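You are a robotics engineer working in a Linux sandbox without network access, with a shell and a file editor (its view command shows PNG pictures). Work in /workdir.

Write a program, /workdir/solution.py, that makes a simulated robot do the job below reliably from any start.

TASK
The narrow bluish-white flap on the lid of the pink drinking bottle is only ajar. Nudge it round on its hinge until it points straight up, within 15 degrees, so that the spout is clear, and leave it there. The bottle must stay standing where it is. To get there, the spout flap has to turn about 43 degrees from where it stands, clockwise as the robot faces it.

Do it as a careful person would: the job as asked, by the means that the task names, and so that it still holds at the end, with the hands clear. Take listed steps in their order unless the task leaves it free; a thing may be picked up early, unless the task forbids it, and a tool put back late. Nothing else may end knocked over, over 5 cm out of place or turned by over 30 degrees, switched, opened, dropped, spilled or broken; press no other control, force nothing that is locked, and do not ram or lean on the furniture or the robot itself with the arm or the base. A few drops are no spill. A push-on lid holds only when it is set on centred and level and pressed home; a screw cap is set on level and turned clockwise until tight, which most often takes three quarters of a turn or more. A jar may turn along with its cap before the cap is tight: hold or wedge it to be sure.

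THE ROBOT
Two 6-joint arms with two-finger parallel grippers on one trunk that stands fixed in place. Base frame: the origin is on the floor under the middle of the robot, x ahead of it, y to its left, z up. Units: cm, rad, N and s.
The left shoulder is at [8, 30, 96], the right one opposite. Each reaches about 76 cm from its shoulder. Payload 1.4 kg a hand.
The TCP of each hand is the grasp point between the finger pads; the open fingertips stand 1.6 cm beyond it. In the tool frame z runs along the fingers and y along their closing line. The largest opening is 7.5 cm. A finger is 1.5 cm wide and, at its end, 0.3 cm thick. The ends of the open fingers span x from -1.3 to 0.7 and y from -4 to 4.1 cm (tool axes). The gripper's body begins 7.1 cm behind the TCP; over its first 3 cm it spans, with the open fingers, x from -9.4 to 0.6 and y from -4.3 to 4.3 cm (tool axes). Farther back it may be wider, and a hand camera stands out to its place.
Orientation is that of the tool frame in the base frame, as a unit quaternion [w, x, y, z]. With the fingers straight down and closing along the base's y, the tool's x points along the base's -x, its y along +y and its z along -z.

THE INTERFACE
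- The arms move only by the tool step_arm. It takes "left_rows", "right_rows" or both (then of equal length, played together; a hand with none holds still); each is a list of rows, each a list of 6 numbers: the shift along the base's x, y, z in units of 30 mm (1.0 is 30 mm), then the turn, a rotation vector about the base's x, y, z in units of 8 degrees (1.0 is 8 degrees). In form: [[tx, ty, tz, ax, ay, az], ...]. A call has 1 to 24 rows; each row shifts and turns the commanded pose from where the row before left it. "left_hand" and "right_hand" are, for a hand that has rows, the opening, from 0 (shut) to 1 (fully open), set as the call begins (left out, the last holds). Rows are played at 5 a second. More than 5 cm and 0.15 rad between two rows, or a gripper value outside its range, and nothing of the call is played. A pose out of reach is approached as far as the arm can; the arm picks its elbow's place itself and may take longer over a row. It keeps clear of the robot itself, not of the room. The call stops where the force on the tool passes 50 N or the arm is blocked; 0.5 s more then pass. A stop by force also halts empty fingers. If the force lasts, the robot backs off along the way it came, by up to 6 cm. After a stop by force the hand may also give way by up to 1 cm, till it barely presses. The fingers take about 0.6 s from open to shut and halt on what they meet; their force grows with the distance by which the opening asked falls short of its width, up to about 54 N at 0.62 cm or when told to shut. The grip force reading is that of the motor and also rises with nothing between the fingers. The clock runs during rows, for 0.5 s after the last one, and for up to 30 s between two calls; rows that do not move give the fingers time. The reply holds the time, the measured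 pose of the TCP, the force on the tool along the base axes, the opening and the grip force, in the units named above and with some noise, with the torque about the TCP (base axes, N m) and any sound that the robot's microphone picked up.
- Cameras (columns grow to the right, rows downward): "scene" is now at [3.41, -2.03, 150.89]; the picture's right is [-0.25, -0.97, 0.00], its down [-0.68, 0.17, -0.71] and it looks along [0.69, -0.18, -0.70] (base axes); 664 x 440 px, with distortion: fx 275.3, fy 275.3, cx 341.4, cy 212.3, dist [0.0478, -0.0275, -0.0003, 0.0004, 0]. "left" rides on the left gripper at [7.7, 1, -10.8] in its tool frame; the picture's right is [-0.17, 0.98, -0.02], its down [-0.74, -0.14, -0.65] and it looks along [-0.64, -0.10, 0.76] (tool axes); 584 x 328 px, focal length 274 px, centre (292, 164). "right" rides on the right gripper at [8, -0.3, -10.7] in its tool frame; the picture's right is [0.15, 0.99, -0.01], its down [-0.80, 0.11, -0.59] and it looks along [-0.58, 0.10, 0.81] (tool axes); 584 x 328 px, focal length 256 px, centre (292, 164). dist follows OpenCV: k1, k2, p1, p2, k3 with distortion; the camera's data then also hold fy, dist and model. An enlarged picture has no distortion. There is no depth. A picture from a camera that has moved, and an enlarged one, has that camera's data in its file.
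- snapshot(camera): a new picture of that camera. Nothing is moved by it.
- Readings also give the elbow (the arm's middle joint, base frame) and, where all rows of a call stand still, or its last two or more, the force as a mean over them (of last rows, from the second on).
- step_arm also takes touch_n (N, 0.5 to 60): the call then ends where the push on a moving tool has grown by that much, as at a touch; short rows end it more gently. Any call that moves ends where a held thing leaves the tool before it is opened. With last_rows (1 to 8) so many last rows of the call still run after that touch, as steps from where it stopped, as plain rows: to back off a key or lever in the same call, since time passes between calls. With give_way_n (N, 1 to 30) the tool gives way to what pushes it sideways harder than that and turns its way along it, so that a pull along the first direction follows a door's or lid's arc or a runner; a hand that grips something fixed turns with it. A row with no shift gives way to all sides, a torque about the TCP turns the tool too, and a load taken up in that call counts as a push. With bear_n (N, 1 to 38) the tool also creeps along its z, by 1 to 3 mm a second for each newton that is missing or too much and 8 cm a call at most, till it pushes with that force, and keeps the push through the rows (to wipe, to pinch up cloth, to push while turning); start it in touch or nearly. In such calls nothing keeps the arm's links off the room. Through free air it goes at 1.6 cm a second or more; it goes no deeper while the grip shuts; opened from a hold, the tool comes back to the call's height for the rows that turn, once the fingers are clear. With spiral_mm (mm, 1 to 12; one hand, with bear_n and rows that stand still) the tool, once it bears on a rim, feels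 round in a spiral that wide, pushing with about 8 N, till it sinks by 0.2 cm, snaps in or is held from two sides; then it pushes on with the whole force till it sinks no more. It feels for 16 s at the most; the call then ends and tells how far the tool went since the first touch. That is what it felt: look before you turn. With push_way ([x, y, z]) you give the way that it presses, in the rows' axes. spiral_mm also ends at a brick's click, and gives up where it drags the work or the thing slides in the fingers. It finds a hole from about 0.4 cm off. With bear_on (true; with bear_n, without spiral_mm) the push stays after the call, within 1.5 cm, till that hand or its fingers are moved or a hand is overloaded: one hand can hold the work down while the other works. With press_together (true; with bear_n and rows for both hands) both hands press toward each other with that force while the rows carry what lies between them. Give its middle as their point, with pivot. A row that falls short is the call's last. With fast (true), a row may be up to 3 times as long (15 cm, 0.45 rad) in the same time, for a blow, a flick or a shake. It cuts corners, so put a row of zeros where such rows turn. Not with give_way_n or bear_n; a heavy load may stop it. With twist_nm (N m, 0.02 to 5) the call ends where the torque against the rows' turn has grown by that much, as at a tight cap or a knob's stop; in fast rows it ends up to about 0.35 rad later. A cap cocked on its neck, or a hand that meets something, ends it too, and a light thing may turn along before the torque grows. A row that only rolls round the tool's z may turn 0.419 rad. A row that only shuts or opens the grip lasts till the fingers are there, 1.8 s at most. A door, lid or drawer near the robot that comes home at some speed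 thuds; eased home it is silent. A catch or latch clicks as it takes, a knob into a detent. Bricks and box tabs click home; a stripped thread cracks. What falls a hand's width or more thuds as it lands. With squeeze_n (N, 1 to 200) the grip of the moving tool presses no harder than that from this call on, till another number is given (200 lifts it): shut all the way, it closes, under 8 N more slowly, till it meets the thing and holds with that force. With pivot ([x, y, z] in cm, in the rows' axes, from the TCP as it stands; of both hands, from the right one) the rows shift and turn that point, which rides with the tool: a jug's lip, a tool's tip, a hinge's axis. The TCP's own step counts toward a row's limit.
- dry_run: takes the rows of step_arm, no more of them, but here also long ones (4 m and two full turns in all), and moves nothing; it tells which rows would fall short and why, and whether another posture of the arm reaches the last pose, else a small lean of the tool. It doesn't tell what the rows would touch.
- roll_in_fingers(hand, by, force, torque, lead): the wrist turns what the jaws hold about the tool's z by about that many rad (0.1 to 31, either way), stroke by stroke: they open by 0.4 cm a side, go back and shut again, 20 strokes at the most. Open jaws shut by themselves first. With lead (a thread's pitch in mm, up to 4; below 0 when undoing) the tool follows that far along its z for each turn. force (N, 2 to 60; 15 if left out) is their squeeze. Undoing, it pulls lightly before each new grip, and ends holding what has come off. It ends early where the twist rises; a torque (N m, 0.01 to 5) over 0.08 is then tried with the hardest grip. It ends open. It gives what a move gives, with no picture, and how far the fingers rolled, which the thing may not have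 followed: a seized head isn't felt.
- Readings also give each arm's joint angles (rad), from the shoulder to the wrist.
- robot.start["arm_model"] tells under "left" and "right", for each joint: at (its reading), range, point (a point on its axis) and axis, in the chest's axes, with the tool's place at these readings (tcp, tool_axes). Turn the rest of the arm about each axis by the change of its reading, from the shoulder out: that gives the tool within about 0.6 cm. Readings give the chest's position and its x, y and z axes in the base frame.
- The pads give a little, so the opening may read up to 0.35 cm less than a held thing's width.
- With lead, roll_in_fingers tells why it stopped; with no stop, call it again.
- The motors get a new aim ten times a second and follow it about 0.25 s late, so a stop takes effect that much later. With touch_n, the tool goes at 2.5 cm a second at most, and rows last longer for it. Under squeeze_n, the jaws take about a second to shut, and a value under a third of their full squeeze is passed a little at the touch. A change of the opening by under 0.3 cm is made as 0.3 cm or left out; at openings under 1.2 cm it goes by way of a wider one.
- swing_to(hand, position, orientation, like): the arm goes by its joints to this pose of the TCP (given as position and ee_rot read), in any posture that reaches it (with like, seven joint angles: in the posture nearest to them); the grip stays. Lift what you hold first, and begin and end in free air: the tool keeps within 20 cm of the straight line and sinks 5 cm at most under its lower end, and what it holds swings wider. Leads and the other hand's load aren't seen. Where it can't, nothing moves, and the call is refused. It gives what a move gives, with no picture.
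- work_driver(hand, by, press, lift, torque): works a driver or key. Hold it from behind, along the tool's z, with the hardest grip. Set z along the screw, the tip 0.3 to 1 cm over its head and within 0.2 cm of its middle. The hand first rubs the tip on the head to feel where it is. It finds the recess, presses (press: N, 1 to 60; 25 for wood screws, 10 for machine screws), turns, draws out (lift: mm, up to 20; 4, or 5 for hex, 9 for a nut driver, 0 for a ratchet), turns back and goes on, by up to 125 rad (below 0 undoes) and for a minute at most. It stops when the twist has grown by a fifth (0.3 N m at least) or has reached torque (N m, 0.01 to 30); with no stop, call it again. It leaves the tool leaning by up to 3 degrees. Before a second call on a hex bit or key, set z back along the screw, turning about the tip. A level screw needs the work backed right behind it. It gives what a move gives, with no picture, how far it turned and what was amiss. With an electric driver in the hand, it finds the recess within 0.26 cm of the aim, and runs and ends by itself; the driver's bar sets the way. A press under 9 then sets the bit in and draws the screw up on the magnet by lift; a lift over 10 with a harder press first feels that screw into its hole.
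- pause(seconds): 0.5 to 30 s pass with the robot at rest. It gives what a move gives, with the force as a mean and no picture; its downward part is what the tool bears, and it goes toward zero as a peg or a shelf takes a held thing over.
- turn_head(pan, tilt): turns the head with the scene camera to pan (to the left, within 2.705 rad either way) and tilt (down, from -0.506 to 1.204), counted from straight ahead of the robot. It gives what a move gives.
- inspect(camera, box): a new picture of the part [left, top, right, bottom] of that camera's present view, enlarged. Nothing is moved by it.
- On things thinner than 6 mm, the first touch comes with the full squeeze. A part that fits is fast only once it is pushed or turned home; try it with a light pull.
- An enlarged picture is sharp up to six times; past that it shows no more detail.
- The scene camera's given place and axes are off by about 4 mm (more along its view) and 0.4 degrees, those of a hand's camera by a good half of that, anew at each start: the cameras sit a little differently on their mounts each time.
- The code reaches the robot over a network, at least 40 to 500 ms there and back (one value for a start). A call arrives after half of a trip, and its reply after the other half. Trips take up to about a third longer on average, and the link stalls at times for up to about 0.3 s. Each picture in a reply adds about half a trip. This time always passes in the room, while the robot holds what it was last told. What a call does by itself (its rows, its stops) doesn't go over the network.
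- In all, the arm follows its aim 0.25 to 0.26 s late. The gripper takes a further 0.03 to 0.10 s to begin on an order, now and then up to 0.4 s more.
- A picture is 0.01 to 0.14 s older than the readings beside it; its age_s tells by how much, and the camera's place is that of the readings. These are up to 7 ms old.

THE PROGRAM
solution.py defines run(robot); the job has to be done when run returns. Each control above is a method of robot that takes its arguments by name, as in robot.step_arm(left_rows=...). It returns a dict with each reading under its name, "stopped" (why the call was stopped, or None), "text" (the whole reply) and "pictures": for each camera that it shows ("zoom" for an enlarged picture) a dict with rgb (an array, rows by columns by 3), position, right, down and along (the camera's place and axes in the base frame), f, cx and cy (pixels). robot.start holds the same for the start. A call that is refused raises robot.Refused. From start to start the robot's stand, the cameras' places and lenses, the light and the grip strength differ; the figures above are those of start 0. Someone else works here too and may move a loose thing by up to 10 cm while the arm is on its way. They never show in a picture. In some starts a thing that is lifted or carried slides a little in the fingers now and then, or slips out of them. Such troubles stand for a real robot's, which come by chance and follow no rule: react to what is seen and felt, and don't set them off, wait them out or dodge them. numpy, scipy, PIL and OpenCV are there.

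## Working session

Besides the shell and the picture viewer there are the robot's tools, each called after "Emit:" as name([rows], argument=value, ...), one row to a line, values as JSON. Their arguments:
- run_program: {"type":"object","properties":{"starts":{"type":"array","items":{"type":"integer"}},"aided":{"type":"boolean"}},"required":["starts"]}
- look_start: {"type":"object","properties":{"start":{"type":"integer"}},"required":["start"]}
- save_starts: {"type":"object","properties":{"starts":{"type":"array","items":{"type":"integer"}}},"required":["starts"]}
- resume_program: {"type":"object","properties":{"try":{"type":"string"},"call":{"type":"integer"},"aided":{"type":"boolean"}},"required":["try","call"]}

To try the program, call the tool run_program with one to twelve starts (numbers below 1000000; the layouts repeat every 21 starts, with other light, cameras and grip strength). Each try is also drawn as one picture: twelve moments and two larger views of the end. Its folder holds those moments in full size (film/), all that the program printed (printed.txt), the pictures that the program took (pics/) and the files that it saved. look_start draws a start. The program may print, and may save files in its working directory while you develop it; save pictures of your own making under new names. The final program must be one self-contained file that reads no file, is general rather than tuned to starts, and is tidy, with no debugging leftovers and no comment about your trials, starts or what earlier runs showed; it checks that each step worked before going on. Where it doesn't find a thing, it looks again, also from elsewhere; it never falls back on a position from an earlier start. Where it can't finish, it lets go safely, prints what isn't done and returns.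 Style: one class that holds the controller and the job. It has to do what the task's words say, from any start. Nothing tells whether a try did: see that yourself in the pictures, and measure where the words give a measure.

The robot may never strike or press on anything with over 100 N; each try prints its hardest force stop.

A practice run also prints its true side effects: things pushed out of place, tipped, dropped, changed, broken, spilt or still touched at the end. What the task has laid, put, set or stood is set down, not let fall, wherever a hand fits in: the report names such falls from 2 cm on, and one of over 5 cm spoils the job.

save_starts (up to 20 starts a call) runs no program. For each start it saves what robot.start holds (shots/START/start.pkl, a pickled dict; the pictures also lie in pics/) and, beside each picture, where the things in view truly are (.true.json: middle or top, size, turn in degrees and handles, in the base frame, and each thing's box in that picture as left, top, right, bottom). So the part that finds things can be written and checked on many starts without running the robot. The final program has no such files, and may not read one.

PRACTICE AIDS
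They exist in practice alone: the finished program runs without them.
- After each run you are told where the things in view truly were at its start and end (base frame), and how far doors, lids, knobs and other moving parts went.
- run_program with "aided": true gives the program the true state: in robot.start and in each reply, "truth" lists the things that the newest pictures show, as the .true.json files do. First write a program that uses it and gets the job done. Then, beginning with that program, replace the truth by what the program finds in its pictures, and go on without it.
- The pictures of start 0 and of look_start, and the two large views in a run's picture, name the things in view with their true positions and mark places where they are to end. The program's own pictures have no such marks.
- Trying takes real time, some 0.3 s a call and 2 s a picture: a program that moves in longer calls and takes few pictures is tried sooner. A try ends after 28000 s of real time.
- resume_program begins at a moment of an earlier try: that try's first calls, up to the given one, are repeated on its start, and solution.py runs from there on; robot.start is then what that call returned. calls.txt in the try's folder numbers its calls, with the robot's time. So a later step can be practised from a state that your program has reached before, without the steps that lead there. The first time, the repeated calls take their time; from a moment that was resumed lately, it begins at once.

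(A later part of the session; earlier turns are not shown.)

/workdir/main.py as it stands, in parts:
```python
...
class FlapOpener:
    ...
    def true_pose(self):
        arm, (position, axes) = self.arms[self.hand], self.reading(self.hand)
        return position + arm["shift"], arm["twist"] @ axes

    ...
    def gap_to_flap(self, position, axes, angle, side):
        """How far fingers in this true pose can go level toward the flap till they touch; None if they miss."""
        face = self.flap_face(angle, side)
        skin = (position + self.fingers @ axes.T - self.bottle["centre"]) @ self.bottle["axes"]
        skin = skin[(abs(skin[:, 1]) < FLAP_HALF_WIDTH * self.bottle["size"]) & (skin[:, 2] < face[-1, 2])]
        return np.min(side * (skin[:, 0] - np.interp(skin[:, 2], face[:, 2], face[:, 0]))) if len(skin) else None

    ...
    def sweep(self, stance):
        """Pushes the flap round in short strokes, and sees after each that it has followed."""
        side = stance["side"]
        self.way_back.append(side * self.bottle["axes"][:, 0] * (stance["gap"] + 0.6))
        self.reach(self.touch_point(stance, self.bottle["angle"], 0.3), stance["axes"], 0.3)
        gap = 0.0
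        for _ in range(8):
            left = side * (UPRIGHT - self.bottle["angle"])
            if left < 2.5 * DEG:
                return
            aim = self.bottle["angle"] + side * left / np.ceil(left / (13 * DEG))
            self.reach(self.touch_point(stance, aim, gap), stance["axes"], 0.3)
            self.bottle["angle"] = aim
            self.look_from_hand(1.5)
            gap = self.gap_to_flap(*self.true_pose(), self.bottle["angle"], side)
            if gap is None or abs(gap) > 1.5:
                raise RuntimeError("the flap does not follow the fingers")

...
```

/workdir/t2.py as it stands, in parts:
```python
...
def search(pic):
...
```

```bash
cd /workdir && python - <<'EOF'
s=open('main.py').read()
def rep(a,b):
    global s
    assert s.count(a)==1,(s.count(a),a)
    s=s.replace(a,b)
rep('''        """Pushes the flap round in short strokes, and sees after each that it has followed."""
        side = stance["side"]
        self.way_back.append(side * self.bottle["axes"][:, 0] * (stance["gap"] + 0.6))
''','''        """Pushes the flap round in short strokes, and sees after each that it, not the bottle, has followed."""
        arm, side = self.arms[self.hand], stance["side"]
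        away, first_shift = side * self.bottle["axes"][:, 0], arm["shift"]
        self.way_back.append(away * (stance["gap"] + 0.6))
''')
rep('''            gap = self.gap_to_flap(*self.true_pose(), self.bottle["angle"], side)
''','''            given_way = (arm["shift"] - first_shift) @ away
            if given_way > 1.5:
                self.way_back.append(away * given_way)
                raise RuntimeError("the bottle gives way")
            gap = self.gap_to_flap(*self.true_pose(), self.bottle["angle"], side)
''')
open('main.py','w').write(s)
EOF
cat > t8.py <<'EOF'
import re,os,numpy as np
for n in sorted(os.listdir('runs')):
    f=f'runs/{n}/log.txt'
    if n<'011' or not os.path.exists(f): continue
    L=[l for l in open(f) if 'shift [' in l]
    sh=np.array([[float(x) for x in re.search(r'shift \[(.*?)\]',l).group(1).split()] for l in L])[-5:]
    print(n[4:],'%.2f'%np.linalg.norm((sh-sh[0])[:,:2],axis=1).max(),end='; ')
EOF
python t8.py; awk 'length>120' main.py; sed -n 1,50p main.py; sed -n 338,470p main.py
```

```text
start0 0.61; start14 0.11; start17 0.52; start3 0.54; start4 0.08; start52 0.09; start1 0.46; start104 0.51; start2 0.34; start209 0.25; start25 0.17; start5 0.24; start7 0.36; start74 0.32; start21 0.56; start23 0.67; start27 2.03; start32 0.76; start12 0.29; start13 0.26; start15 0.26; start16 0.37; start8 0.37; start9 0.22; start105 0.41; start111 0.60; start18 0.13; start19 0.24; start24 0.27; start45 0.27; start73 0.18; start13 0.21; start42 0.55; start44 0.34; """Nudges the spout flap of the pink drinking bottle until it points straight up.

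The outline of lid and flap is fitted to the edges in the pictures. The head camera tells the
bottle's bearing, which way the flap faces and how far it is open. The working hand's camera
adds the distance and tells where the fingers truly are, which the arm's readings do not.
The shut fingers then go in beside the flap's free end and follow its arc.
"""
import itertools

import cv2
import numpy as np
from scipy.spatial.transform import Rotation

UP = np.array([0.0, 0.0, 1.0])
DEG = np.pi / 180
HANDS = ("left", "right")

# The bottle's shape at size 1, in cm. Its frame lies in the middle of the lid's top, with x from
# the hinge to the spout. Lid profiles are (radius, height), flap profiles (along, above).
RING = np.array([(4.45, 0.0), (4.68, -0.6), (4.68, -1.55), (4.55, -1.7)])
SKIRT = np.array([(4.25, -1.7), (4.2, -3.9), (4.05, -4.3)])
RIM_INSIDE = 3.85
HINGE = np.array([-2.72, 0.0, -0.15])
FLAP_UNDER = np.array([(-0.05, -0.15), (1.9, -0.15), (2.5, 0.38), (6.9, 0.38), (7.65, 0.08)])
FLAP_OVER = np.array([(-0.05, 0.15), (1.75, 0.15), (2.35, 0.88), (7.3, 0.88), (7.75, 0.58)])
FLAP_HALF_WIDTH = 1.0
USUAL_SIZE, SIZE_SPREAD = 0.93, 0.1
LID_EDGE, FLAP_EDGE, INNER_EDGE = range(3)
ENOUGH_POINTS = 24          # a part with fewer points of its outline in view counts as hidden
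SURE_FIT = 0.66             # a thing that fits this well is the bottle
FAIR_FIT = 0.57             # it is the bottle if nothing else in the view fits better

# A finger in the tool frame: at each z, its thickness and its least x; its greatest x is constant.
FINGER = np.array([(-6.3, 2.7, -9.0), (-5.3, 2.6, -6.3), (-1.3, 0.75, -2.9), (1.6, 0.22, -0.45)])
FINGER_SOLE = 0.6
JOINTS = [0, 1, 3, 4, 5, 6]
JOINT_LAG = np.array([0.004, 0.014, 0.012, 0.011, 0.004, 0.003])  # rad by which friction holds each back

UPRIGHT = 90 * DEG
WELL_UPRIGHT = 7 * DEG      # within this, no further nudge is made
STILL_UPRIGHT = 12 * DEG    # within this, the job counts as done
ATTEMPTS = 6
BELOW_TIP = 1.2             # cm from the flap's free end down to the TCP
FINGER_LEAN = 25 * DEG      # the fingers' side faces upward by this, so it lifts as it pushes
VIEW_PITCH = -0.45          # at this pitch the hand camera looks level between the fingers
FOLDED_RADIUS = 31.0        # cm from the shoulder to the TCP of an arm at rest


class FlapOpener:
    """Sight, arm control and the job. A step that does not work raises RuntimeError."""
        hit = clear * seen * np.exp(-0.5 * ((miss - slopes @ step) / 0.08) ** 2)
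        for name, part in (("lid_", kinds == LID_EDGE), ("flap_", kinds == FLAP_EDGE), ("", kinds != INNER_EDGE)):
            enough = max(0.3 * part.sum(), ENOUGH_POINTS)
            pose[name + "shows"] = seen[part].sum() >= enough
            pose[name + "fit"] = hit[part].sum() / max(seen[part].sum(), enough)
        return pose

    def fit_bottle(self, picture, lid, expected, spread):
        """The best fit of lid and flap that grows from this place of the lid. A hidden flap does not count."""
        view, expected = self.close_view(picture, lid), dict(expected, centre=lid["centre"])
        lid = self.refine(view, lid, expected, spread)
        if lid["angle"] is not None and not lid["flap_shows"]:
            return dict(lid, flap_fit=lid["lid_fit"])
        widest = min(2 * spread[2], np.pi)
        yaws = np.arange(-widest, widest, min(4 * DEG, widest))
        fits = [] if lid["angle"] is None else [lid]
        fits += [self.refine(view, pose, expected, spread) for pose in self.spot_flaps(view, lid, yaws)]
        best = max(fits, key=self.merit)
        fits += [self.refine(view, dict(best, angle=best["angle"] + change), expected, spread, reaches=())
                 for change in np.array([-5, -2.5, 2.5, 5]) * DEG]
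        return max(fits, key=self.merit)

    @staticmethod
    def merit(pose):
        return (pose["lid_fit"] + pose["flap_fit"]) / 2

    # ---------------------------------------------------------------- finding the bottle

    def bare_lid(self, centre):
        size = self.bottle["size"] if self.bottle else USUAL_SIZE
        return dict(centre=centre, axes=np.eye(3), size=size, angle=None)

    def likely_places(self, picture, distance, pitches):
        """Places all over a wide picture, at about that distance, where something looks like the lid."""
        found = []
        for yaw, pitch in itertools.product(np.arange(-40, 41, 20) * DEG, np.array(pitches) * DEG):
            ray = self.direction(self.bearing(picture["along"]) + yaw, pitch)
            found += self.spot_lids(picture, self.bare_lid(picture["position"] + distance * ray),
                                    (0.185 * distance, 0.115 * distance), 0.72 * 1.06 ** np.arange(11))
        return [pose["centre"] for pose in self.distinct(picture, found, 6, 4.0)]

    def places_to_look(self):
        """Yields the likely places of view after view, turning the head and moving the arms for new ones."""
        first_pan = self.state["head pan, tilt"][0]
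        for swing in (0.0, 0.3):
            if swing:
                self.withdraw()
                self.move({hand: self.rest_pose(hand, swing * side) for hand, side in zip(HANDS, (1, -1))})
            for pan in (None, first_pan + 0.7, first_pan - 0.7):
                yield self.likely_places(self.wide_picture(pan), 82.0, (-22, -34, -46, -58))
            self.wide_picture(first_pan)
            for hand in HANDS:
                picture = self.robot.snapshot(camera=hand)["pictures"][hand]
                yield self.likely_places(picture, 50.0, (-16, -4, 8))[:3]

    def wide_picture(self, pan=None):
        if pan is not None:
            self.state = self.robot.turn_head(pan=float(np.clip(pan, -1.8, 1.8)), tilt=0.65)
        self.head = self.robot.snapshot(camera="scene")["pictures"]["scene"]
        return self.head

    def look_from_head(self, place):
        """The best fit to what the head camera shows near that place."""
        picture = self.enlarge("scene", self.head, place + UP, 12.0)
        guess, spread = self.bare_lid(place), (30.0, 0.01, 10.0, 1.0)
        lids = self.spot_lids(picture, guess, (10, 6), 1.05 ** np.arange(-5, 6))
        pose = max((self.fit_bottle(picture, lid, guess, spread) for lid in lids[:2]), key=self.merit)
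        view, ray = self.close_view(picture, pose), pose["centre"] - picture["position"]
        nearby = [dict(pose, centre=pose["centre"] + higher * UP + farther * ray)
                  for higher in (-0.4, 0.0, 0.4) for farther in (-0.04, 0.0, 0.04)]
        pose = max((self.refine(view, other, guess, spread, reaches=(0.2,)) for other in nearby), key=self.merit)
        return dict(pose, axes=self.turn(UP * self.bearing(pose["axes"][:, 0])),
                    fit=np.sqrt(pose["lid_fit"] * pose["flap_fit"]))

    def find_bottle(self):
        """The bottle and its flap's angle as the head camera shows them."""
        last_seen = [self.bottle["centre"]] if self.bottle else []
        for places in itertools.chain([[]], self.places_to_look()):
            poses = []
            for place in last_seen + places:
                poses.append(self.look_from_head(place))
                if poses[-1]["fit"] > SURE_FIT:
                    return poses[-1]
            if places and max(pose["fit"] for pose in poses) > FAIR_FIT:
                return max(poses, key=lambda pose: pose["fit"])
        raise RuntimeError("the bottle with its flap is nowhere to be seen")

    # ---------------------------------------------------------------- placing the hand by its camera

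    @staticmethod
    def resized(pose, eye, size):
        """The bottle of another size that looks the same from the eye."""
        return dict(pose, size=size, centre=eye + (pose["centre"] - eye) * size / pose["size"])

    def as_read(self, pose):
        """Where the working hand's camera, going by the readings, finds a bottle in this pose."""
        arm, position = self.arms[self.hand], self.reading(self.hand)[0]
        return dict(pose, axes=arm["twist"].T @ pose["axes"],
                    centre=position + arm["twist"].T @ (pose["centre"] - position - arm["shift"]))

    def fit_near(self, picture, expected, slack, guesses=()):
        """The best fit round the expected pose. One beyond the slack (cm) must fit clearly better to count."""
        lens, scales = picture["position"], 1.04 ** np.arange(-2, 3)
        guesses = [*guesses, *(dict(expected, centre=lens + (expected["centre"] - lens) * farther)
                               for farther in (0.83, 1.0, 1.2))]
        near = self.spot_lids(picture, expected, (slack, slack), scales)
        far = [self.resized(lid, lens, expected["size"]) for guess in guesses
               for lid in self.spot_lids(picture, guess, [max(slack, 5.0)] * 2, scales)]
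        fits = [self.fit_bottle(picture, lid, expected, (0.25 * slack ** 2, 0.015 * slack, 0.015 * slack, 0.15))
                for lid in [expected] + near[:2] + self.distinct(picture, far, 3, 0.8)]
        return max(fits, key=lambda pose: self.merit(pose)
                   - 0.15 * min(1, np.linalg.norm(pose["centre"] - expected["centre"]) / slack) ** 2)

    def look_from_hand(self, slack, sizes=()):
        """Finds the bottle within slack (cm) of where it should be, and from that the hand's true pose."""
        arm, bottle, eye = self.arms[self.hand], self.bottle, self.head["position"]
        expected = self.as_read(bottle)
        picture = self.hand_picture(expected["centre"] + UP, 7 + 1.3 * slack)
        pose = self.fit_near(picture, expected, slack, [self.as_read(self.resized(bottle, eye, s)) for s in sizes])
        if pose["fit"] < 0.42 or pose["flap_fit"] < 0.25 or (pose["lid_shows"] and pose["lid_fit"] < 0.45):
            raise RuntimeError("the hand camera does not show the bottle where it was")
        position = self.reading(self.hand)[0]
        twist = bottle["axes"] @ pose["axes"].T
        sighting = dict(hand=self.hand, position=position, lever=np.linalg.norm(pose["centre"] - position),
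                        shift=eye + twist @ (position - picture["position"]) - position,
                        per_size=(bottle["centre"] - eye - twist @ (pose["centre"] - picture["position"]))
                        / bottle["size"])
        size = self.best_size(self.sightings + [sighting])
        shift = sighting["shift"] + size * sighting["per_size"]
        if np.linalg.norm(shift - arm["shift"]) > slack:
            raise RuntimeError("the bottle is no longer where it was")
        self.sightings.append(sighting)
        self.bottle = dict(self.resized(bottle, eye, size), angle=(pose if pose["flap_shows"] else bottle)["angle"])
```

```bash
cd /workdir && cp main.py solution.py && python -c "import solution" && grep -nE "truth|open\(|pickle|import " solution.py; wc -l solution.py
```

```text
8:import itertools
10:import cv2
11:import numpy as np
12:from scipy.spatial.transform import Rotation
734 solution.py
```

Emit:
run_program(starts=[2100,4203,6306,8410,10511,12604,14707,16812,18914,21017,23120,25202])

```text
start 2100: the program ran to its end; ended at 50 s after 33 calls; force stops 0; side effects: none; picture: runs/018_start2100/film.png
truly, at the start (base frame, cm): spout flap middle [75.2, 5.6, 105.7], turned to 47.3 degrees (shut 0.0, open 130.0); price label middle [62.0, 50.5, 81.5], turned -37.0 degrees; label backing card middle [67.2, 49.1, 81.4], turned -37.0 degrees; caution label middle [64.5, 53.7, 81.5], turned -37.0 degrees; pink drinking bottle middle [75.3, 5.9, 91.2], turned -6.0 degrees; pink bottle lid middle [75.3, 5.9, 93.0], turned -6.0 degrees
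truly, at the end (base frame, cm): spout flap middle [74.9, 2.6, 106.5], turned to 93.0 degrees (shut 0.0, open 130.0); pink bottle lid middle [75.3, 5.9, 93.0], turned -6.0 degrees; pink drinking bottle middle [75.3, 5.9, 91.2], turned -6.0 degrees; pink wrist strap middle [75.6, 0.7, 90.6], its own corners [[74.7, 1.0, 98.1], [76.3, 1.1, 98.1], [76.3, 1.6, 97.9], [74.7, 1.6, 97.9]], 18% lying open
truly, parts that move: spout flap turns from 0 (shut) to 130 (open) degrees: 47.3 at the start, 47.3 to 93 on the way, 93 at the end
Done: the flap stands at 93 degrees and the hands are clear.

start 4203: the program ran to its end; ended at 63 s after 32 calls; force stops 0; side effects: none; picture: runs/018_start4203/film.png
truly, at the start (base frame, cm): spout flap middle [76.5, -7.6, 104.6], turned to 40.0 degrees (shut 0.0, open 130.0); brown pine cone middle [32.3, -44.6, 82.7], turned 50.0 degrees; white bauble middle [35.9, -47.5, 83.1], turned 50.0 degrees; round clear sticker middle [57.6, -24.7, 81.0], turned -131.0 degrees; twine ball middle [38.9, -49.6, 82.8], turned -130.0 degrees; small yellow backing sheet middle [58.5, -37.1, 80.8], its own corners [[63.9, -19.2, 80.8], [39.9, -40.0, 80.8], [53.0, -55.1, 80.8], [77.1, -34.3, 80.8]], 100% lying open; round clear sticker middle [59.5, -21.4, 81.0], turned -131.0 degrees; round clear sticker middle [62.6, -23.3, 81.0], turned -131.0 degrees; bare yellow backing sheet middle [64.2, -25.1, 80.9], its own corners [[57.9, -6.9, 80.7], [49.5, -37.6, 80.9], [70.5, -43.3, 80.9], [78.9, -12.6, 80.8]], 100% lying open; bare yellow backing sheet middle [65.2, -27.2, 80.9], its own corners [[61.6, -8.2, 80.8], [48.8, -37.3, 80.9], [68.7, -46.1, 80.9], [81.6, -17.0, 80.8]], 100% lying open; clear lid middle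 [31.0, -54.8, 83.3], turned -130.0 degrees; bare yellow backing sheet middle [65.5, -27.5, 80.8], its own corners [[63.8, -8.3, 80.8], [48.2, -36.0, 80.8], [67.2, -46.7, 80.9], [82.8, -18.9, 80.8]], 100% lying open; lidded gift tray middle [31.0, -54.8, 82.9], turned -130.0 degrees; bare yellow backing sheet middle [66.1, -28.2, 80.8], its own corners [[67.2, -9.0, 80.8], [47.8, -34.2, 80.8], [65.0, -47.5, 80.8], [84.4, -22.3, 80.8]], 100% lying open; round clear sticker middle [63.4, -15.0, 81.0], turned -131.0 degrees; yellow sticker sheet middle [67.8, -21.4, 80.9], its own corners [[66.7, -2.2, 80.8], [50.3, -29.5, 81.2], [68.9, -40.7, 81.1], [85.3, -13.4, 80.8]], 100% lying open
truly, at the end (base frame, cm): spout flap middle [73.9, -5.4, 105.7], turned to 93.7 degrees (shut 0.0, open 130.0); round clear sticker middle [63.4, -15.0, 81.0], turned -131.0 degrees; small yellow backing sheet middle [58.5, -37.1, 80.8], its own corners [[63.9, -19.2, 80.8], [39.9, -40.0, 80.8], [53.0, -55.1, 80.8], [77.1, -34.3, 80.8]], 100% lying open; bare yellow backing sheet middle [64.2, -25.1, 80.9], its own corners [[57.9, -6.9, 80.7], [49.5, -37.6, 80.9], [70.5, -43.3, 80.9], [78.9, -12.6, 80.8]], 100% lying open; bare yellow backing sheet middle [65.2, -27.2, 80.9], its own corners [[61.6, -8.2, 80.8], [48.8, -37.3, 80.9], [68.7, -46.1, 80.9], [81.6, -17.0, 80.8]], 100% lying open; bare yellow backing sheet middle [65.5, -27.5, 80.8], its own corners [[63.8, -8.3, 80.8], [48.2, -36.0, 80.8], [67.2, -46.7, 80.9], [82.8, -18.9, 80.8]], 100% lying open; round clear sticker middle [66.4, -16.8, 81.0], turned -131.0 degrees; bare yellow backing sheet middle [66.1, -28.2, 80.8], its own corners [[67.2, -9.0, 80.8], [47.8, -34.2, 80.8], [65.0, -47.5, 80.8], [84.4, -22.3, 80.8]],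 100% lying open; yellow sticker sheet middle [67.8, -21.4, 80.9], its own corners [[66.7, -2.2, 80.8], [50.3, -29.5, 81.2], [68.9, -40.7, 81.1], [85.3, -13.4, 80.8]], 100% lying open; pink wrist strap middle [72.0, -4.9, 89.9], its own corners [[72.8, -4.4, 97.4], [71.9, -5.8, 97.4], [72.4, -6.1, 97.2], [73.2, -4.7, 97.2]], 17% lying open; pink bottle lid middle [76.4, -7.6, 92.4], turned -131.0 degrees; pink drinking bottle middle [76.4, -7.7, 90.6], turned -131.0 degrees
truly, parts that move: spout flap turns from 0 (shut) to 130 (open) degrees: 40 at the start, 40 to 93.7 on the way, 93.7 at the end
Done: the flap stands at 93 degrees and the hands are clear.

start 6306: the program ran to its end; ended at 55 s after 36 calls; force stops 0; side effects: none; picture: runs/018_start6306/film.png
truly, at the start (base frame, cm): spout flap middle [76.6, -3.9, 102.6], turned to 40.0 degrees (shut 0.0, open 130.0); price label middle [50.2, 35.1, 79.2], turned 22.0 degrees; caution label middle [48.7, 38.8, 79.2], turned 22.0 degrees; price label middle [54.7, 36.9, 79.2], turned 22.0 degrees; label backing card middle [54.0, 38.7, 79.2], turned 22.0 degrees; misprinted price label middle [59.2, 38.7, 79.2], turned 22.0 degrees; brown pine cone middle [55.0, 53.8, 81.0], turned 177.0 degrees; twine ball middle [55.1, 62.0, 81.1], turned -3.0 degrees; birch log middle [59.2, 59.9, 81.1], turned -3.0 degrees; boxwood sprig middle [63.4, 56.9, 81.0], turned 87.0 degrees; birch log middle [61.7, 60.0, 81.1], turned -3.0 degrees; part-filled gift tray middle [63.8, 58.8, 81.3], turned -3.0 degrees; brown pine cone middle [60.5, 64.0, 81.0], turned 77.0 degrees; pink wrist strap middle [77.3, -9.0, 88.1], its own corners [[76.4, -8.7, 95.5], [78.0, -8.6, 95.5], [77.9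, -8.0, 95.3], [76.4, -8.2, 95.3]], 18% lying open
truly, at the end (base frame, cm): spout flap middle [76.5, -7.3, 103.7], turned to 93.9 degrees (shut 0.0, open 130.0); price label middle [50.2, 35.1, 79.2], turned 22.0 degrees; caution label middle [48.7, 38.8, 79.2], turned 22.0 degrees; price label middle [54.7, 36.9, 79.2], turned 22.0 degrees; label backing card middle [54.0, 38.7, 79.2], turned 22.0 degrees; caution label middle [53.2, 40.6, 79.2], turned 22.0 degrees; misprinted price label middle [59.2, 38.7, 79.2], turned 22.0 degrees; caution label middle [57.7, 42.4, 79.2], turned 22.0 degrees; brown pine cone middle [55.0, 53.8, 81.0], turned 177.0 degrees; twine ball middle [55.1, 62.0, 81.1], turned -3.0 degrees; pink bottle lid middle [76.7, -4.0, 90.5], turned -2.0 degrees; birch log middle [59.2, 59.9, 81.1], turned -3.0 degrees; boxwood sprig middle [63.4, 56.9, 81.0], turned 87.0 degrees; pink wrist strap middle [77.3, -9.0, 88.1], its own corners [[76.4, -8.7, 95.5], [78.0, -8.6, 95.5], [78.0, -8.0, 95.3], [76.4, -8.2, 95.3]], 18% lying open; birch log middle [61.7, 60.0, 81.1], turned -3.0 degrees; pink drinking bottle middle [76.7, -4.0, 88.7], turned -2.0 degrees
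truly, parts that move: spout flap turns from 0 (shut) to 130 (open) degrees: 40 at the start, 40 to 93.9 on the way, 93.9 at the end
Done: the flap stands at 94 degrees and the hands are clear.

start 8410: the program ran to its end; ended at 55 s after 33 calls; force stops 0; side effects: none; picture: runs/018_start8410/film.png
truly, at the start (base frame, cm): spout flap middle [68.5, -15.6, 105.4], turned to 49.2 degrees (shut 0.0, open 130.0); round clear sticker middle [48.8, -31.6, 81.3], turned -135.0 degrees; round clear sticker middle [50.9, -28.5, 81.3], turned -135.0 degrees; round clear sticker middle [51.7, -33.6, 81.3], turned -135.0 degrees; round clear sticker middle [53.1, -25.4, 81.3], turned -135.0 degrees; round clear sticker middle [53.8, -30.5, 81.3], turned -135.0 degrees; bare yellow backing sheet middle [55.3, -32.5, 81.2], its own corners [[50.3, -13.9, 81.0], [39.8, -44.0, 81.3], [60.4, -51.2, 81.2], [70.9, -21.0, 81.1]], 100% lying open; round clear sticker middle [56.0, -27.5, 81.3], turned -135.0 degrees; small yellow backing sheet middle [48.7, -44.1, 81.1], its own corners [[55.5, -26.5, 81.1], [30.0, -45.6, 81.1], [42.0, -61.7, 81.1], [67.5, -42.6, 81.1]], 100% lying open; round clear sticker middle [55.2, -22.3, 81.3], turned -135.0 degrees; bare yellow backing sheet middle [56.2, -34.6, 81.2], its own corners [[54.0, -15.4, 81.1], [39.1, -43.6, 81.2], [58.4, -53.8, 81.2], [73.3, -25.6, 81.1]], 100% lying open; bare yellow backing sheet middle [56.4, -34.9, 81.2], its own corners [[56.1, -15.6, 81.1], [38.6, -42.3, 81.2], [56.8, -54.3, 81.2], [74.3, -27.6, 81.1]], 100% lying open; bare yellow backing sheet middle [57.0, -35.7, 81.1], its own corners [[59.5, -16.6, 81.1], [38.3, -40.4, 81.1], [54.6, -54.9, 81.1], [75.8, -31.1,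 81.1]], 100% lying open; round clear sticker middle [58.1, -24.4, 81.3], turned -135.0 degrees; yellow sticker sheet middle [59.2, -29.0, 81.2], its own corners [[59.4, -9.7, 81.1], [41.1, -35.8, 81.5], [59.0, -48.4, 81.5], [77.3, -22.2, 81.1]], 100% lying open; pink wrist strap middle [64.6, -12.9, 90.2], its own corners [[65.4, -12.4, 97.8], [64.4, -13.7, 97.8], [64.9, -14.0, 97.6], [65.8, -12.7, 97.6]], 18% lying open
truly, at the end (base frame, cm): spout flap middle [66.5, -13.6, 106.1], turned to 91.8 degrees (shut 0.0, open 130.0); bare yellow backing sheet middle [55.3, -32.5, 81.2], its own corners [[50.3, -13.9, 81.0], [39.8, -44.0, 81.3], [60.4, -51.2, 81.2], [70.9, -21.0, 81.1]], 100% lying open; bare yellow backing sheet middle [56.2, -34.6, 81.2], its own corners [[54.0, -15.4, 81.1], [39.1, -43.6, 81.2], [58.4, -53.8, 81.2], [73.3, -25.6, 81.1]], 100% lying open; bare yellow backing sheet middle [56.4, -34.9, 81.2], its own corners [[56.1, -15.6, 81.1], [38.6, -42.3, 81.2], [56.8, -54.3, 81.2], [74.3, -27.6, 81.1]], 100% lying open; yellow sticker sheet middle [59.2, -29.0, 81.2], its own corners [[59.4, -9.7, 81.1], [41.1, -35.8, 81.5], [59.0, -48.4, 81.5], [77.3, -22.2, 81.1]], 100% lying open; bare yellow backing sheet middle [57.0, -35.7, 81.1], its own corners [[59.5, -16.6, 81.1], [38.3, -40.4, 81.1], [54.6, -54.9, 81.1], [75.8, -31.1, 81.1]], 100% lying open; small yellow backing sheet middle [48.7, -44.1, 81.1], its own corners [[55.5, -26.5, 81.1], [30.0, -45.6, 81.1], [42.0, -61.7, 81.1], [67.5, -42.6, 81.1]], 100% lying open; pink wrist strap middle [64.6, -12.9, 90.2], its own corners [[65.4, -12.4, 97.8], [64.4, -13.7, 97.8], [64.9, -14.0, 97.6], [65.8, -12.7, 97.6]], 18% lying open; pink bottle lid middle [68.8, -15.9, 92.7], turned -135.0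 degrees; pink drinking bottle middle [68.8, -15.9, 90.9], turned -135.0 degrees; brown pine cone middle [39.8, -63.1, 83.0], turned 49.0 degrees; sealed gift box middle [69.1, -56.0, 96.9], turned -132.0 degrees; sealed gift box middle [68.4, -56.0, 92.4], turned -136.0 degrees; sealed gift box middle [69.0, -56.8, 101.4], turned -133.0 degrees; sealed gift box middle [69.6, -56.8, 106.0], turned -137.0 degrees; white bauble middle [43.4, -66.1, 83.4], turned 49.0 degrees
truly, parts that move: spout flap turns from 0 (shut) to 130 (open) degrees: 49.2 at the start, 49.2 to 91.8 on the way, 91.8 at the end
Done: the flap stands at 91 degrees and the hands are clear.

start 10511: the program ran to its end; ended at 52 s after 34 calls; force stops 0; side effects: none; picture: runs/018_start10511/film.png
truly, at the start (base frame, cm): spout flap middle [56.7, -52.5, 101.5], turned to 43.5 degrees (shut 0.0, open 130.0); pink drinking bottle middle [56.8, -52.5, 87.6], turned -39.0 degrees; price label middle [62.6, -15.1, 78.2], turned 12.0 degrees; pink bottle lid middle [56.8, -52.5, 89.4], turned -39.0 degrees; pink wrist strap middle [54.3, -56.9, 87.0], its own corners [[53.8, -56.1, 94.3], [55.1, -56.9, 94.4], [55.4, -56.5, 94.1], [54.0, -55.7, 94.1]], 18% lying open; caution label middle [61.8, -11.2, 78.2], turned 12.0 degrees; price label middle [67.3, -14.1, 78.2], turned 12.0 degrees; label backing card middle [66.9, -12.1, 78.1], turned 12.0 degrees; caution label middle [66.5, -10.2, 78.2], turned 12.0 degrees; misprinted price label middle [72.0, -13.0, 78.2], turned 12.0 degrees; caution label middle [71.2, -9.2, 78.2], turned 12.0 degrees; brown pine cone middle [75.3, 5.8, 80.0], turned 127.0 degrees; yellow sticker sheet middle [70.5, -60.5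, 78.2], its own corners [[51.8, -62.2, 78.1], [78.8, -77.4, 78.5], [89.2, -58.8, 78.5], [62.1, -43.7, 78.1]], 100% lying open
truly, at the end (base frame, cm): spout flap middle [54.8, -54.8, 102.5], turned to 90.5 degrees (shut 0.0, open 130.0); pink bottle lid middle [56.8, -52.5, 89.4], turned -39.0 degrees; pink drinking bottle middle [56.8, -52.5, 87.6], turned -39.0 degrees; pink wrist strap middle [54.3, -56.8, 87.0], its own corners [[53.8, -56.1, 94.3], [55.1, -56.9, 94.4], [55.4, -56.4, 94.1], [54.0, -55.7, 94.1]], 17% lying open; round clear sticker middle [66.1, -62.0, 78.3], turned -39.0 degrees; round clear sticker middle [64.4, -65.0, 78.3], turned -39.0 degrees; price label middle [62.6, -15.1, 78.2], turned 12.0 degrees; yellow sticker sheet middle [70.5, -60.5, 78.2], its own corners [[51.8, -62.2, 78.1], [78.8, -77.4, 78.5], [89.2, -58.8, 78.5], [62.1, -43.7, 78.1]], 100% lying open; caution label middle [61.8, -11.2, 78.2], turned 12.0 degrees
truly, parts that move: spout flap turns from 0 (shut) to 130 (open) degrees: 43.5 at the start, 43.5 to 90.5 on the way, 90.5 at the end
Done: the flap stands at 90 degrees and the hands are clear.

start 12604: the program ran to its end; ended at 50 s after 34 calls; force stops 0; side effects: none; picture: runs/018_start12604/film.png
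truly, at the start (base frame, cm): spout flap middle [72.3, -7.0, 89.7], turned to 40.0 degrees (shut 0.0, open 130.0); caution label middle [50.4, 28.5, 69.2], turned 30.0 degrees; price label middle [52.2, 25.5, 69.2], turned 30.0 degrees; caution label middle [54.1, 30.6, 69.2], turned 30.0 degrees; label backing card middle [55.0, 29.1, 69.2], turned 30.0 degrees; price label middle [55.9, 27.6, 69.2], turned 30.0 degrees; brown pine cone middle [54.3, 43.9, 70.8], turned 167.0 degrees; caution label middle [57.8, 32.8, 69.2], turned 30.0 degrees; misprinted price label middle [59.5, 29.7, 69.2], turned 30.0 degrees; twine ball middle [55.7, 51.0, 70.9], turned -14.0 degrees; birch log middle [58.9, 48.5, 70.9], turned -13.0 degrees; boxwood sprig middle [62.0, 45.2, 70.7], turned 77.0 degrees; birch log middle [61.0, 48.2, 70.9], turned -13.0 degrees; part-filled gift tray middle [62.7, 46.8, 71.0], turned -13.0 degrees; brown pine cone middle [60.6, 51.8, 70.8], turned 67.0 degrees; pink wrist strap middle [72.6, -11.5, 77.0], its own corners [[71.9, -11.2, 83.5], [73.3, -11.1, 83.5], [73.2, -10.7, 83.3], [71.9, -10.8, 83.3]], 18% lying open
truly, at the end (base frame, cm): spout flap middle [72.0, -9.7, 90.7], turned to 90.6 degrees (shut 0.0, open 130.0); caution label middle [50.4, 28.5, 69.2], turned 30.0 degrees; price label middle [52.2, 25.5, 69.2], turned 30.0 degrees; caution label middle [54.1, 30.6, 69.2], turned 30.0 degrees; label backing card middle [55.0, 29.1, 69.2], turned 30.0 degrees; price label middle [55.9, 27.6, 69.2], turned 30.0 degrees; brown pine cone middle [54.3, 43.9, 70.8], turned 167.0 degrees; caution label middle [57.8, 32.8, 69.2], turned 30.0 degrees; misprinted price label middle [59.5, 29.7, 69.2], turned 30.0 degrees; pink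 bottle lid middle [72.4, -7.1, 79.1], turned -5.0 degrees; twine ball middle [55.7, 51.0, 70.9], turned -14.0 degrees; birch log middle [58.9, 48.5, 70.9], turned -13.0 degrees; boxwood sprig middle [62.0, 45.2, 70.7], turned 77.0 degrees; birch log middle [61.0, 48.2, 70.9], turned -13.0 degrees; part-filled gift tray middle [62.7, 46.8, 71.0], turned -13.0 degrees; brown pine cone middle [60.6, 51.8, 70.8], turned 67.0 degrees
truly, parts that move: spout flap turns from 0 (shut) to 130 (open) degrees: 40 at the start, 40 to 90.6 on the way, 90.6 at the end
Done: the flap stands at 90 degrees and the hands are clear.

start 14707: the program ran to its end; ended at 52 s after 32 calls; force stops 0; side effects: none; picture: runs/018_start14707/film.png
truly, at the start (base frame, cm): spout flap middle [75.7, -8.6, 91.2], turned to 40.0 degrees (shut 0.0, open 130.0); price label middle [58.3, 30.0, 70.4], turned -47.0 degrees; caution label middle [60.9, 32.5, 70.4], turned -47.0 degrees; price label middle [61.2, 26.9, 70.4], turned -47.0 degrees; label backing card middle [62.5, 28.1, 70.4], turned -47.0 degrees; caution label middle [63.8, 29.3, 70.4], turned -47.0 degrees; misprinted price label middle [64.1, 23.7, 70.4], turned -47.0 degrees; caution label middle [66.7, 26.1, 70.4], turned -47.0 degrees; boxwood sprig middle [69.6, 37.8, 72.0], turned 30.0 degrees; part-filled gift tray middle [71.2, 38.4, 72.2], turned -60.0 degrees; birch log middle [71.1, 40.6, 72.1], turned -60.0 degrees; white bauble middle [76.9, 32.9, 72.4], turned 120.0 degrees; pink wrist strap middle [75.9, -13.2, 78.3], its own corners [[75.2, -12.9, 84.9], [76.6, -12.8, 84.9], [76.6, -12.3, 84.7], [75.2, -12.4, 84.7]], 18% lying open; pink bottle lid middle [75.8, -8.7,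 80.5], turned -7.0 degrees; pink drinking bottle middle [75.8, -8.7, 78.9], turned -7.0 degrees
truly, at the end (base frame, cm): spout flap middle [75.3, -11.4, 92.2], turned to 89.8 degrees (shut 0.0, open 130.0); price label middle [58.3, 30.0, 70.4], turned -47.0 degrees; caution label middle [60.9, 32.5, 70.4], turned -47.0 degrees; price label middle [61.2, 26.9, 70.4], turned -47.0 degrees; label backing card middle [62.5, 28.1, 70.4], turned -47.0 degrees; caution label middle [63.8, 29.3, 70.4], turned -47.0 degrees; misprinted price label middle [64.1, 23.7, 70.4], turned -47.0 degrees; caution label middle [66.7, 26.1, 70.4], turned -47.0 degrees; boxwood sprig middle [69.6, 37.8, 72.0], turned 30.0 degrees; birch log middle [69.8, 42.4, 72.1], turned -60.0 degrees; birch log middle [71.1, 40.6, 72.1], turned -60.0 degrees; part-filled gift tray middle [71.2, 38.4, 72.2], turned -60.0 degrees; pink bottle lid middle [75.7, -8.7, 80.5], turned -7.0 degrees; brown pine cone middle [73.5, 43.4, 72.0], turned 20.0 degrees
truly, parts that move: spout flap turns from 0 (shut) to 130 (open) degrees: 40 at the start, 40 to 89.8 on the way, 89.8 at the end
Done: the flap stands at 90 degrees and the hands are clear.

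start 16812: the program ran to its end; ended at 59 s after 32 calls; force stops 0; side effects: none; picture: runs/018_start16812/film.png
truly, at the start (base frame, cm): spout flap middle [74.6, -8.3, 99.6], turned to 44.3 degrees (shut 0.0, open 130.0); price label middle [58.8, 28.4, 76.6], turned -8.0 degrees; caution label middle [59.4, 32.3, 76.6], turned -8.0 degrees; price label middle [63.5, 27.7, 76.6], turned -8.0 degrees; label backing card middle [63.8, 29.7, 76.6], turned -8.0 degrees; caution label middle [64.0, 31.6, 76.6], turned -8.0 degrees; twine ball middle [57.3, 50.0, 78.5], turned -4.0 degrees; birch log middle [61.2, 47.9, 78.5], turned -3.0 degrees; misprinted price label middle [68.2, 27.1, 76.6], turned -8.0 degrees; caution label middle [68.7, 30.9, 76.6], turned -8.0 degrees; part-filled gift tray middle [65.7, 46.9, 78.6], turned -3.0 degrees; brown pine cone middle [62.5, 51.9, 78.3], turned 77.0 degrees; pink wrist strap middle [75.1, -13.1, 85.3], its own corners [[74.3, -12.8, 92.5], [75.8, -12.7, 92.5], [75.8, -12.2, 92.3], [74.2, -12.3, 92.3]], 18% lying open; pink drinking bottle middle [74.7, -8.2, 85.9], turned -5.0 degrees; pink bottle lid middle [74.7, -8.2, 87.6], turned -5.0 degrees
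truly, at the end (base frame, cm): spout flap middle [74.4, -11.2, 100.4], turned to 91.8 degrees (shut 0.0, open 130.0); price label middle [58.8, 28.4, 76.6], turned -8.0 degrees; caution label middle [59.4, 32.3, 76.6], turned -8.0 degrees; price label middle [63.5, 27.7, 76.6], turned -8.0 degrees; label backing card middle [63.8, 29.7, 76.6], turned -8.0 degrees; caution label middle [64.0, 31.6, 76.6], turned -8.0 degrees; twine ball middle [57.3, 50.0, 78.5], turned -4.0 degrees; birch log middle [61.2, 47.9, 78.5], turned -3.0 degrees; boxwood sprig middle [65.3, 45.0, 78.3], turned 87.0 degrees; birch log middle [63.6, 48.0, 78.5], turned -3.0 degrees; misprinted price label middle [68.2, 27.1, 76.6], turned -8.0 degrees; caution label middle [68.7, 30.9, 76.6], turned -8.0 degrees; brown pine cone middle [62.5, 51.9, 78.3], turned 77.0 degrees; part-filled gift tray middle [65.7, 46.9, 78.6], turned -3.0 degrees; pink bottle lid middle [74.7, -8.2, 87.6], turned -5.0 degrees; pink wrist strap middle [75.1, -13.1, 85.3], its own corners [[74.3, -12.8, 92.5], [75.8, -12.7, 92.5], [75.7, -12.2, 92.3], [74.2, -12.3, 92.3]], 18% lying open
truly, parts that move: spout flap turns from 0 (shut) to 130 (open) degrees: 44.3 at the start, 44.3 to 91.8 on the way, 91.8 at the end
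Done: the flap stands at 91 degrees and the hands are clear.

start 18914: the program ran to its end; ended at 48 s after 34 calls; force stops 0; side effects: none; picture: runs/018_start18914/film.png
truly, at the start (base frame, cm): spout flap middle [73.1, 8.0, 88.8], turned to 43.2 degrees (shut 0.0, open 130.0); price label middle [51.6, 39.5, 68.3], turned -15.0 degrees; price label middle [55.6, 38.4, 68.3], turned -15.0 degrees; caution label middle [52.5, 42.9, 68.3], turned -15.0 degrees; label backing card middle [56.1, 40.1, 68.3], turned -15.0 degrees; brown pine cone middle [51.4, 48.3, 69.9], turned -130.0 degrees; caution label middle [56.5, 41.8, 68.3], turned -15.0 degrees; misprinted price label middle [59.7, 37.3, 68.3], turned -15.0 degrees; twine ball middle [45.7, 52.7, 70.0], turned 50.0 degrees; birch log middle [49.3, 54.4, 70.0], turned 50.0 degrees; brown pine cone middle [47.2, 57.4, 69.9], turned 130.0 degrees; birch log middle [50.5, 56.2, 70.0], turned 50.0 degrees; boxwood sprig middle [53.6, 55.8, 69.8], turned 140.0 degrees; part-filled gift tray middle [52.5, 57.1, 70.1], turned 50.0 degrees; pink bottle lid middle [73.2, 8.0, 78.2], turned 6.0 degrees; pink drinking bottle middle [73.2, 8.0, 76.6], turned 6.0 degrees
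truly, at the end (base frame, cm): spout flap middle [73.4, 5.3, 89.6], turned to 92.6 degrees (shut 0.0, open 130.0); price label middle [51.6, 39.5, 68.3], turned -15.0 degrees; pink bottle lid middle [73.2, 8.1, 78.2], turned 6.0 degrees; price label middle [55.6, 38.4, 68.3], turned -15.0 degrees; caution label middle [52.5, 42.9, 68.3], turned -15.0 degrees; label backing card middle [56.1, 40.1, 68.3], turned -15.0 degrees; misprinted price label middle [59.7, 37.3, 68.3], turned -15.0 degrees; brown pine cone middle [51.4, 48.3, 69.9], turned -130.0 degrees; pink drinking bottle middle [73.2, 8.1, 76.6], turned 6.0 degrees
truly, parts that move: spout flap turns from 0 (shut) to 130 (open) degrees: 43.2 at the start, 43.2 to 92.6 on the way, 92.6 at the end
Done: the flap stands at 92 degrees and the hands are clear.

start 21017: the program ran to its end; ended at 54 s after 32 calls; force stops 0; side effects: none; picture: runs/018_start21017/film.png
truly, at the start (base frame, cm): spout flap middle [73.2, 6.0, 89.9], turned to 50.2 degrees (shut 0.0, open 130.0); price label middle [55.6, 37.0, 68.9], turned 9.0 degrees; caution label middle [55.0, 40.5, 68.9], turned 9.0 degrees; brown pine cone middle [49.6, 48.8, 70.4], turned -160.0 degrees; price label middle [59.8, 37.7, 68.9], turned 9.0 degrees; label backing card middle [59.5, 39.4, 68.8], turned 9.0 degrees; twine ball middle [46.9, 55.6, 70.6], turned 19.0 degrees; misprinted price label middle [64.0, 38.3, 68.9], turned 9.0 degrees; birch log middle [51.0, 55.2, 70.6], turned 20.0 degrees; boxwood sprig middle [55.4, 54.2, 70.4], turned 110.0 degrees; birch log middle [52.9, 56.1, 70.6], turned 20.0 degrees; part-filled gift tray middle [55.1, 55.9, 70.7], turned 20.0 degrees; brown pine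 cone middle [50.6, 58.9, 70.4], turned 100.0 degrees; pink bottle lid middle [73.2, 6.4, 78.8], turned 7.0 degrees; white bauble middle [61.3, 60.6, 70.8], turned -160.0 degrees; pink drinking bottle middle [73.2, 6.4, 77.3], turned 7.0 degrees
truly, at the end (base frame, cm): spout flap middle [73.5, 3.6, 90.4], turned to 91.2 degrees (shut 0.0, open 130.0); price label middle [55.6, 37.0, 68.9], turned 9.0 degrees; pink bottle lid middle [73.2, 6.4, 78.8], turned 6.0 degrees; caution label middle [55.0, 40.5, 68.9], turned 9.0 degrees; price label middle [59.8, 37.7, 68.9], turned 9.0 degrees; label backing card middle [59.5, 39.4, 68.8], turned 9.0 degrees; brown pine cone middle [49.6, 48.8, 70.4], turned -160.0 degrees
truly, parts that move: spout flap turns from 0 (shut) to 130 (open) degrees: 50.2 at the start, 50.2 to 91.2 on the way, 91.2 at the end
Done: the flap stands at 91 degrees and the hands are clear.

start 23120: the program ran to its end; ended at 55 s after 34 calls; force stops 0; side effects: none; picture: runs/018_start23120/film.png
truly, at the start (base frame, cm): spout flap middle [72.4, 7.3, 100.8], turned to 45.4 degrees (shut 0.0, open 130.0); price label middle [44.8, 42.6, 77.9], turned -6.0 degrees; price label middle [49.5, 42.1, 77.9], turned -6.0 degrees; label backing card middle [49.7, 44.1, 77.8], turned -6.0 degrees; caution label middle [45.2, 46.5, 77.9], turned -6.0 degrees; caution label middle [49.9, 46.0, 77.9], turned -6.0 degrees; caution label middle [54.6, 45.5, 77.9], turned -6.0 degrees; brown pine cone middle [44.7, 53.1, 79.6], turned -173.0 degrees; boxwood sprig middle [52.2, 57.4, 79.5], turned 97.0 degrees; part-filled gift tray middle [52.2, 59.4, 79.8], turned 7.0 degrees; white bauble middle [60.2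, 62.8, 80.0], turned -173.0 degrees; pink drinking bottle middle [72.5, 7.5, 87.1], turned 6.0 degrees; pink bottle lid middle [72.5, 7.5, 88.8], turned 6.0 degrees; pink wrist strap middle [73.8, 2.7, 86.5], its own corners [[72.9, 2.8, 93.7], [74.4, 3.2, 93.7], [74.3, 3.7, 93.5], [72.8, 3.3, 93.5]], 18% lying open
truly, at the end (base frame, cm): spout flap middle [72.8, 4.2, 101.6], turned to 93.9 degrees (shut 0.0, open 130.0); price label middle [44.8, 42.6, 77.9], turned -6.0 degrees; price label middle [49.5, 42.1, 77.9], turned -6.0 degrees; label backing card middle [49.7, 44.1, 77.8], turned -6.0 degrees; caution label middle [45.2, 46.5, 77.9], turned -6.0 degrees; pink bottle lid middle [72.5, 7.5, 88.8], turned 6.0 degrees; caution label middle [49.9, 46.0, 77.9], turned -6.0 degrees; caution label middle [54.6, 45.5, 77.9], turned -6.0 degrees; pink drinking bottle middle [72.5, 7.5, 87.1], turned 6.0 degrees; brown pine cone middle [44.7, 53.1, 79.6], turned -173.0 degrees; pink wrist strap middle [73.8, 2.7, 86.5], its own corners [[72.9, 2.8, 93.7], [74.4, 3.2, 93.7], [74.3, 3.7, 93.5], [72.8, 3.3, 93.5]], 18% lying open
truly, parts that move: spout flap turns from 0 (shut) to 130 (open) degrees: 45.4 at the start, 45.4 to 93.9 on the way, 93.9 at the end
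Done: the flap stands at 93 degrees and the hands are clear.

start 25202: the program ran to its end; ended at 65 s after 34 calls; force stops 0; side effects: none; picture: runs/018_start25202/film.png
truly, at the start (base frame, cm): spout flap middle [70.5, 2.2, 100.7], turned to 40.0 degrees (shut 0.0, open 130.0); caution label middle [52.8, 44.2, 77.6], turned 10.0 degrees; label backing card middle [57.9, 43.1, 77.5], turned 10.0 degrees; boxwood sprig middle [59.7, 61.8, 79.3], turned 86.0 degrees; part-filled gift tray middle [60.1, 63.7, 79.6], turned -4.0 degrees; pink wrist strap middle [71.0, -2.9, 86.3], its own corners [[70.2, -2.6, 93.7], [71.7, -2.4, 93.7], [71.7, -1.9, 93.5], [70.1, -2.0, 93.5]], 18% lying open; pink drinking bottle middle [70.6, 2.1, 87.0], turned -4.0 degrees; pink bottle lid middle [70.6, 2.1, 88.7], turned -4.0 degrees
truly, at the end (base frame, cm): spout flap middle [70.3, -1.1, 101.7], turned to 93.2 degrees (shut 0.0, open 130.0); pink bottle lid middle [70.6, 2.1, 88.7], turned -4.0 degrees; caution label middle [52.8, 44.2, 77.6], turned 10.0 degrees; pink drinking bottle middle [70.6, 2.1, 87.0], turned -4.0 degrees; label backing card middle [57.9, 43.1, 77.5], turned 10.0 degrees; pink wrist strap middle [71.0, -2.9, 86.3], its own corners [[70.2, -2.6, 93.7], [71.7, -2.4, 93.7], [71.7, -1.9, 93.5], [70.1, -2.1, 93.5]], 18% lying open
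truly, parts that move: spout flap turns from 0 (shut) to 130 (open) degrees: 40 at the start, 40 to 93.2 on the way, 93.2 at the end
Done: the flap stands at 93 degrees and the hands are clear.
```

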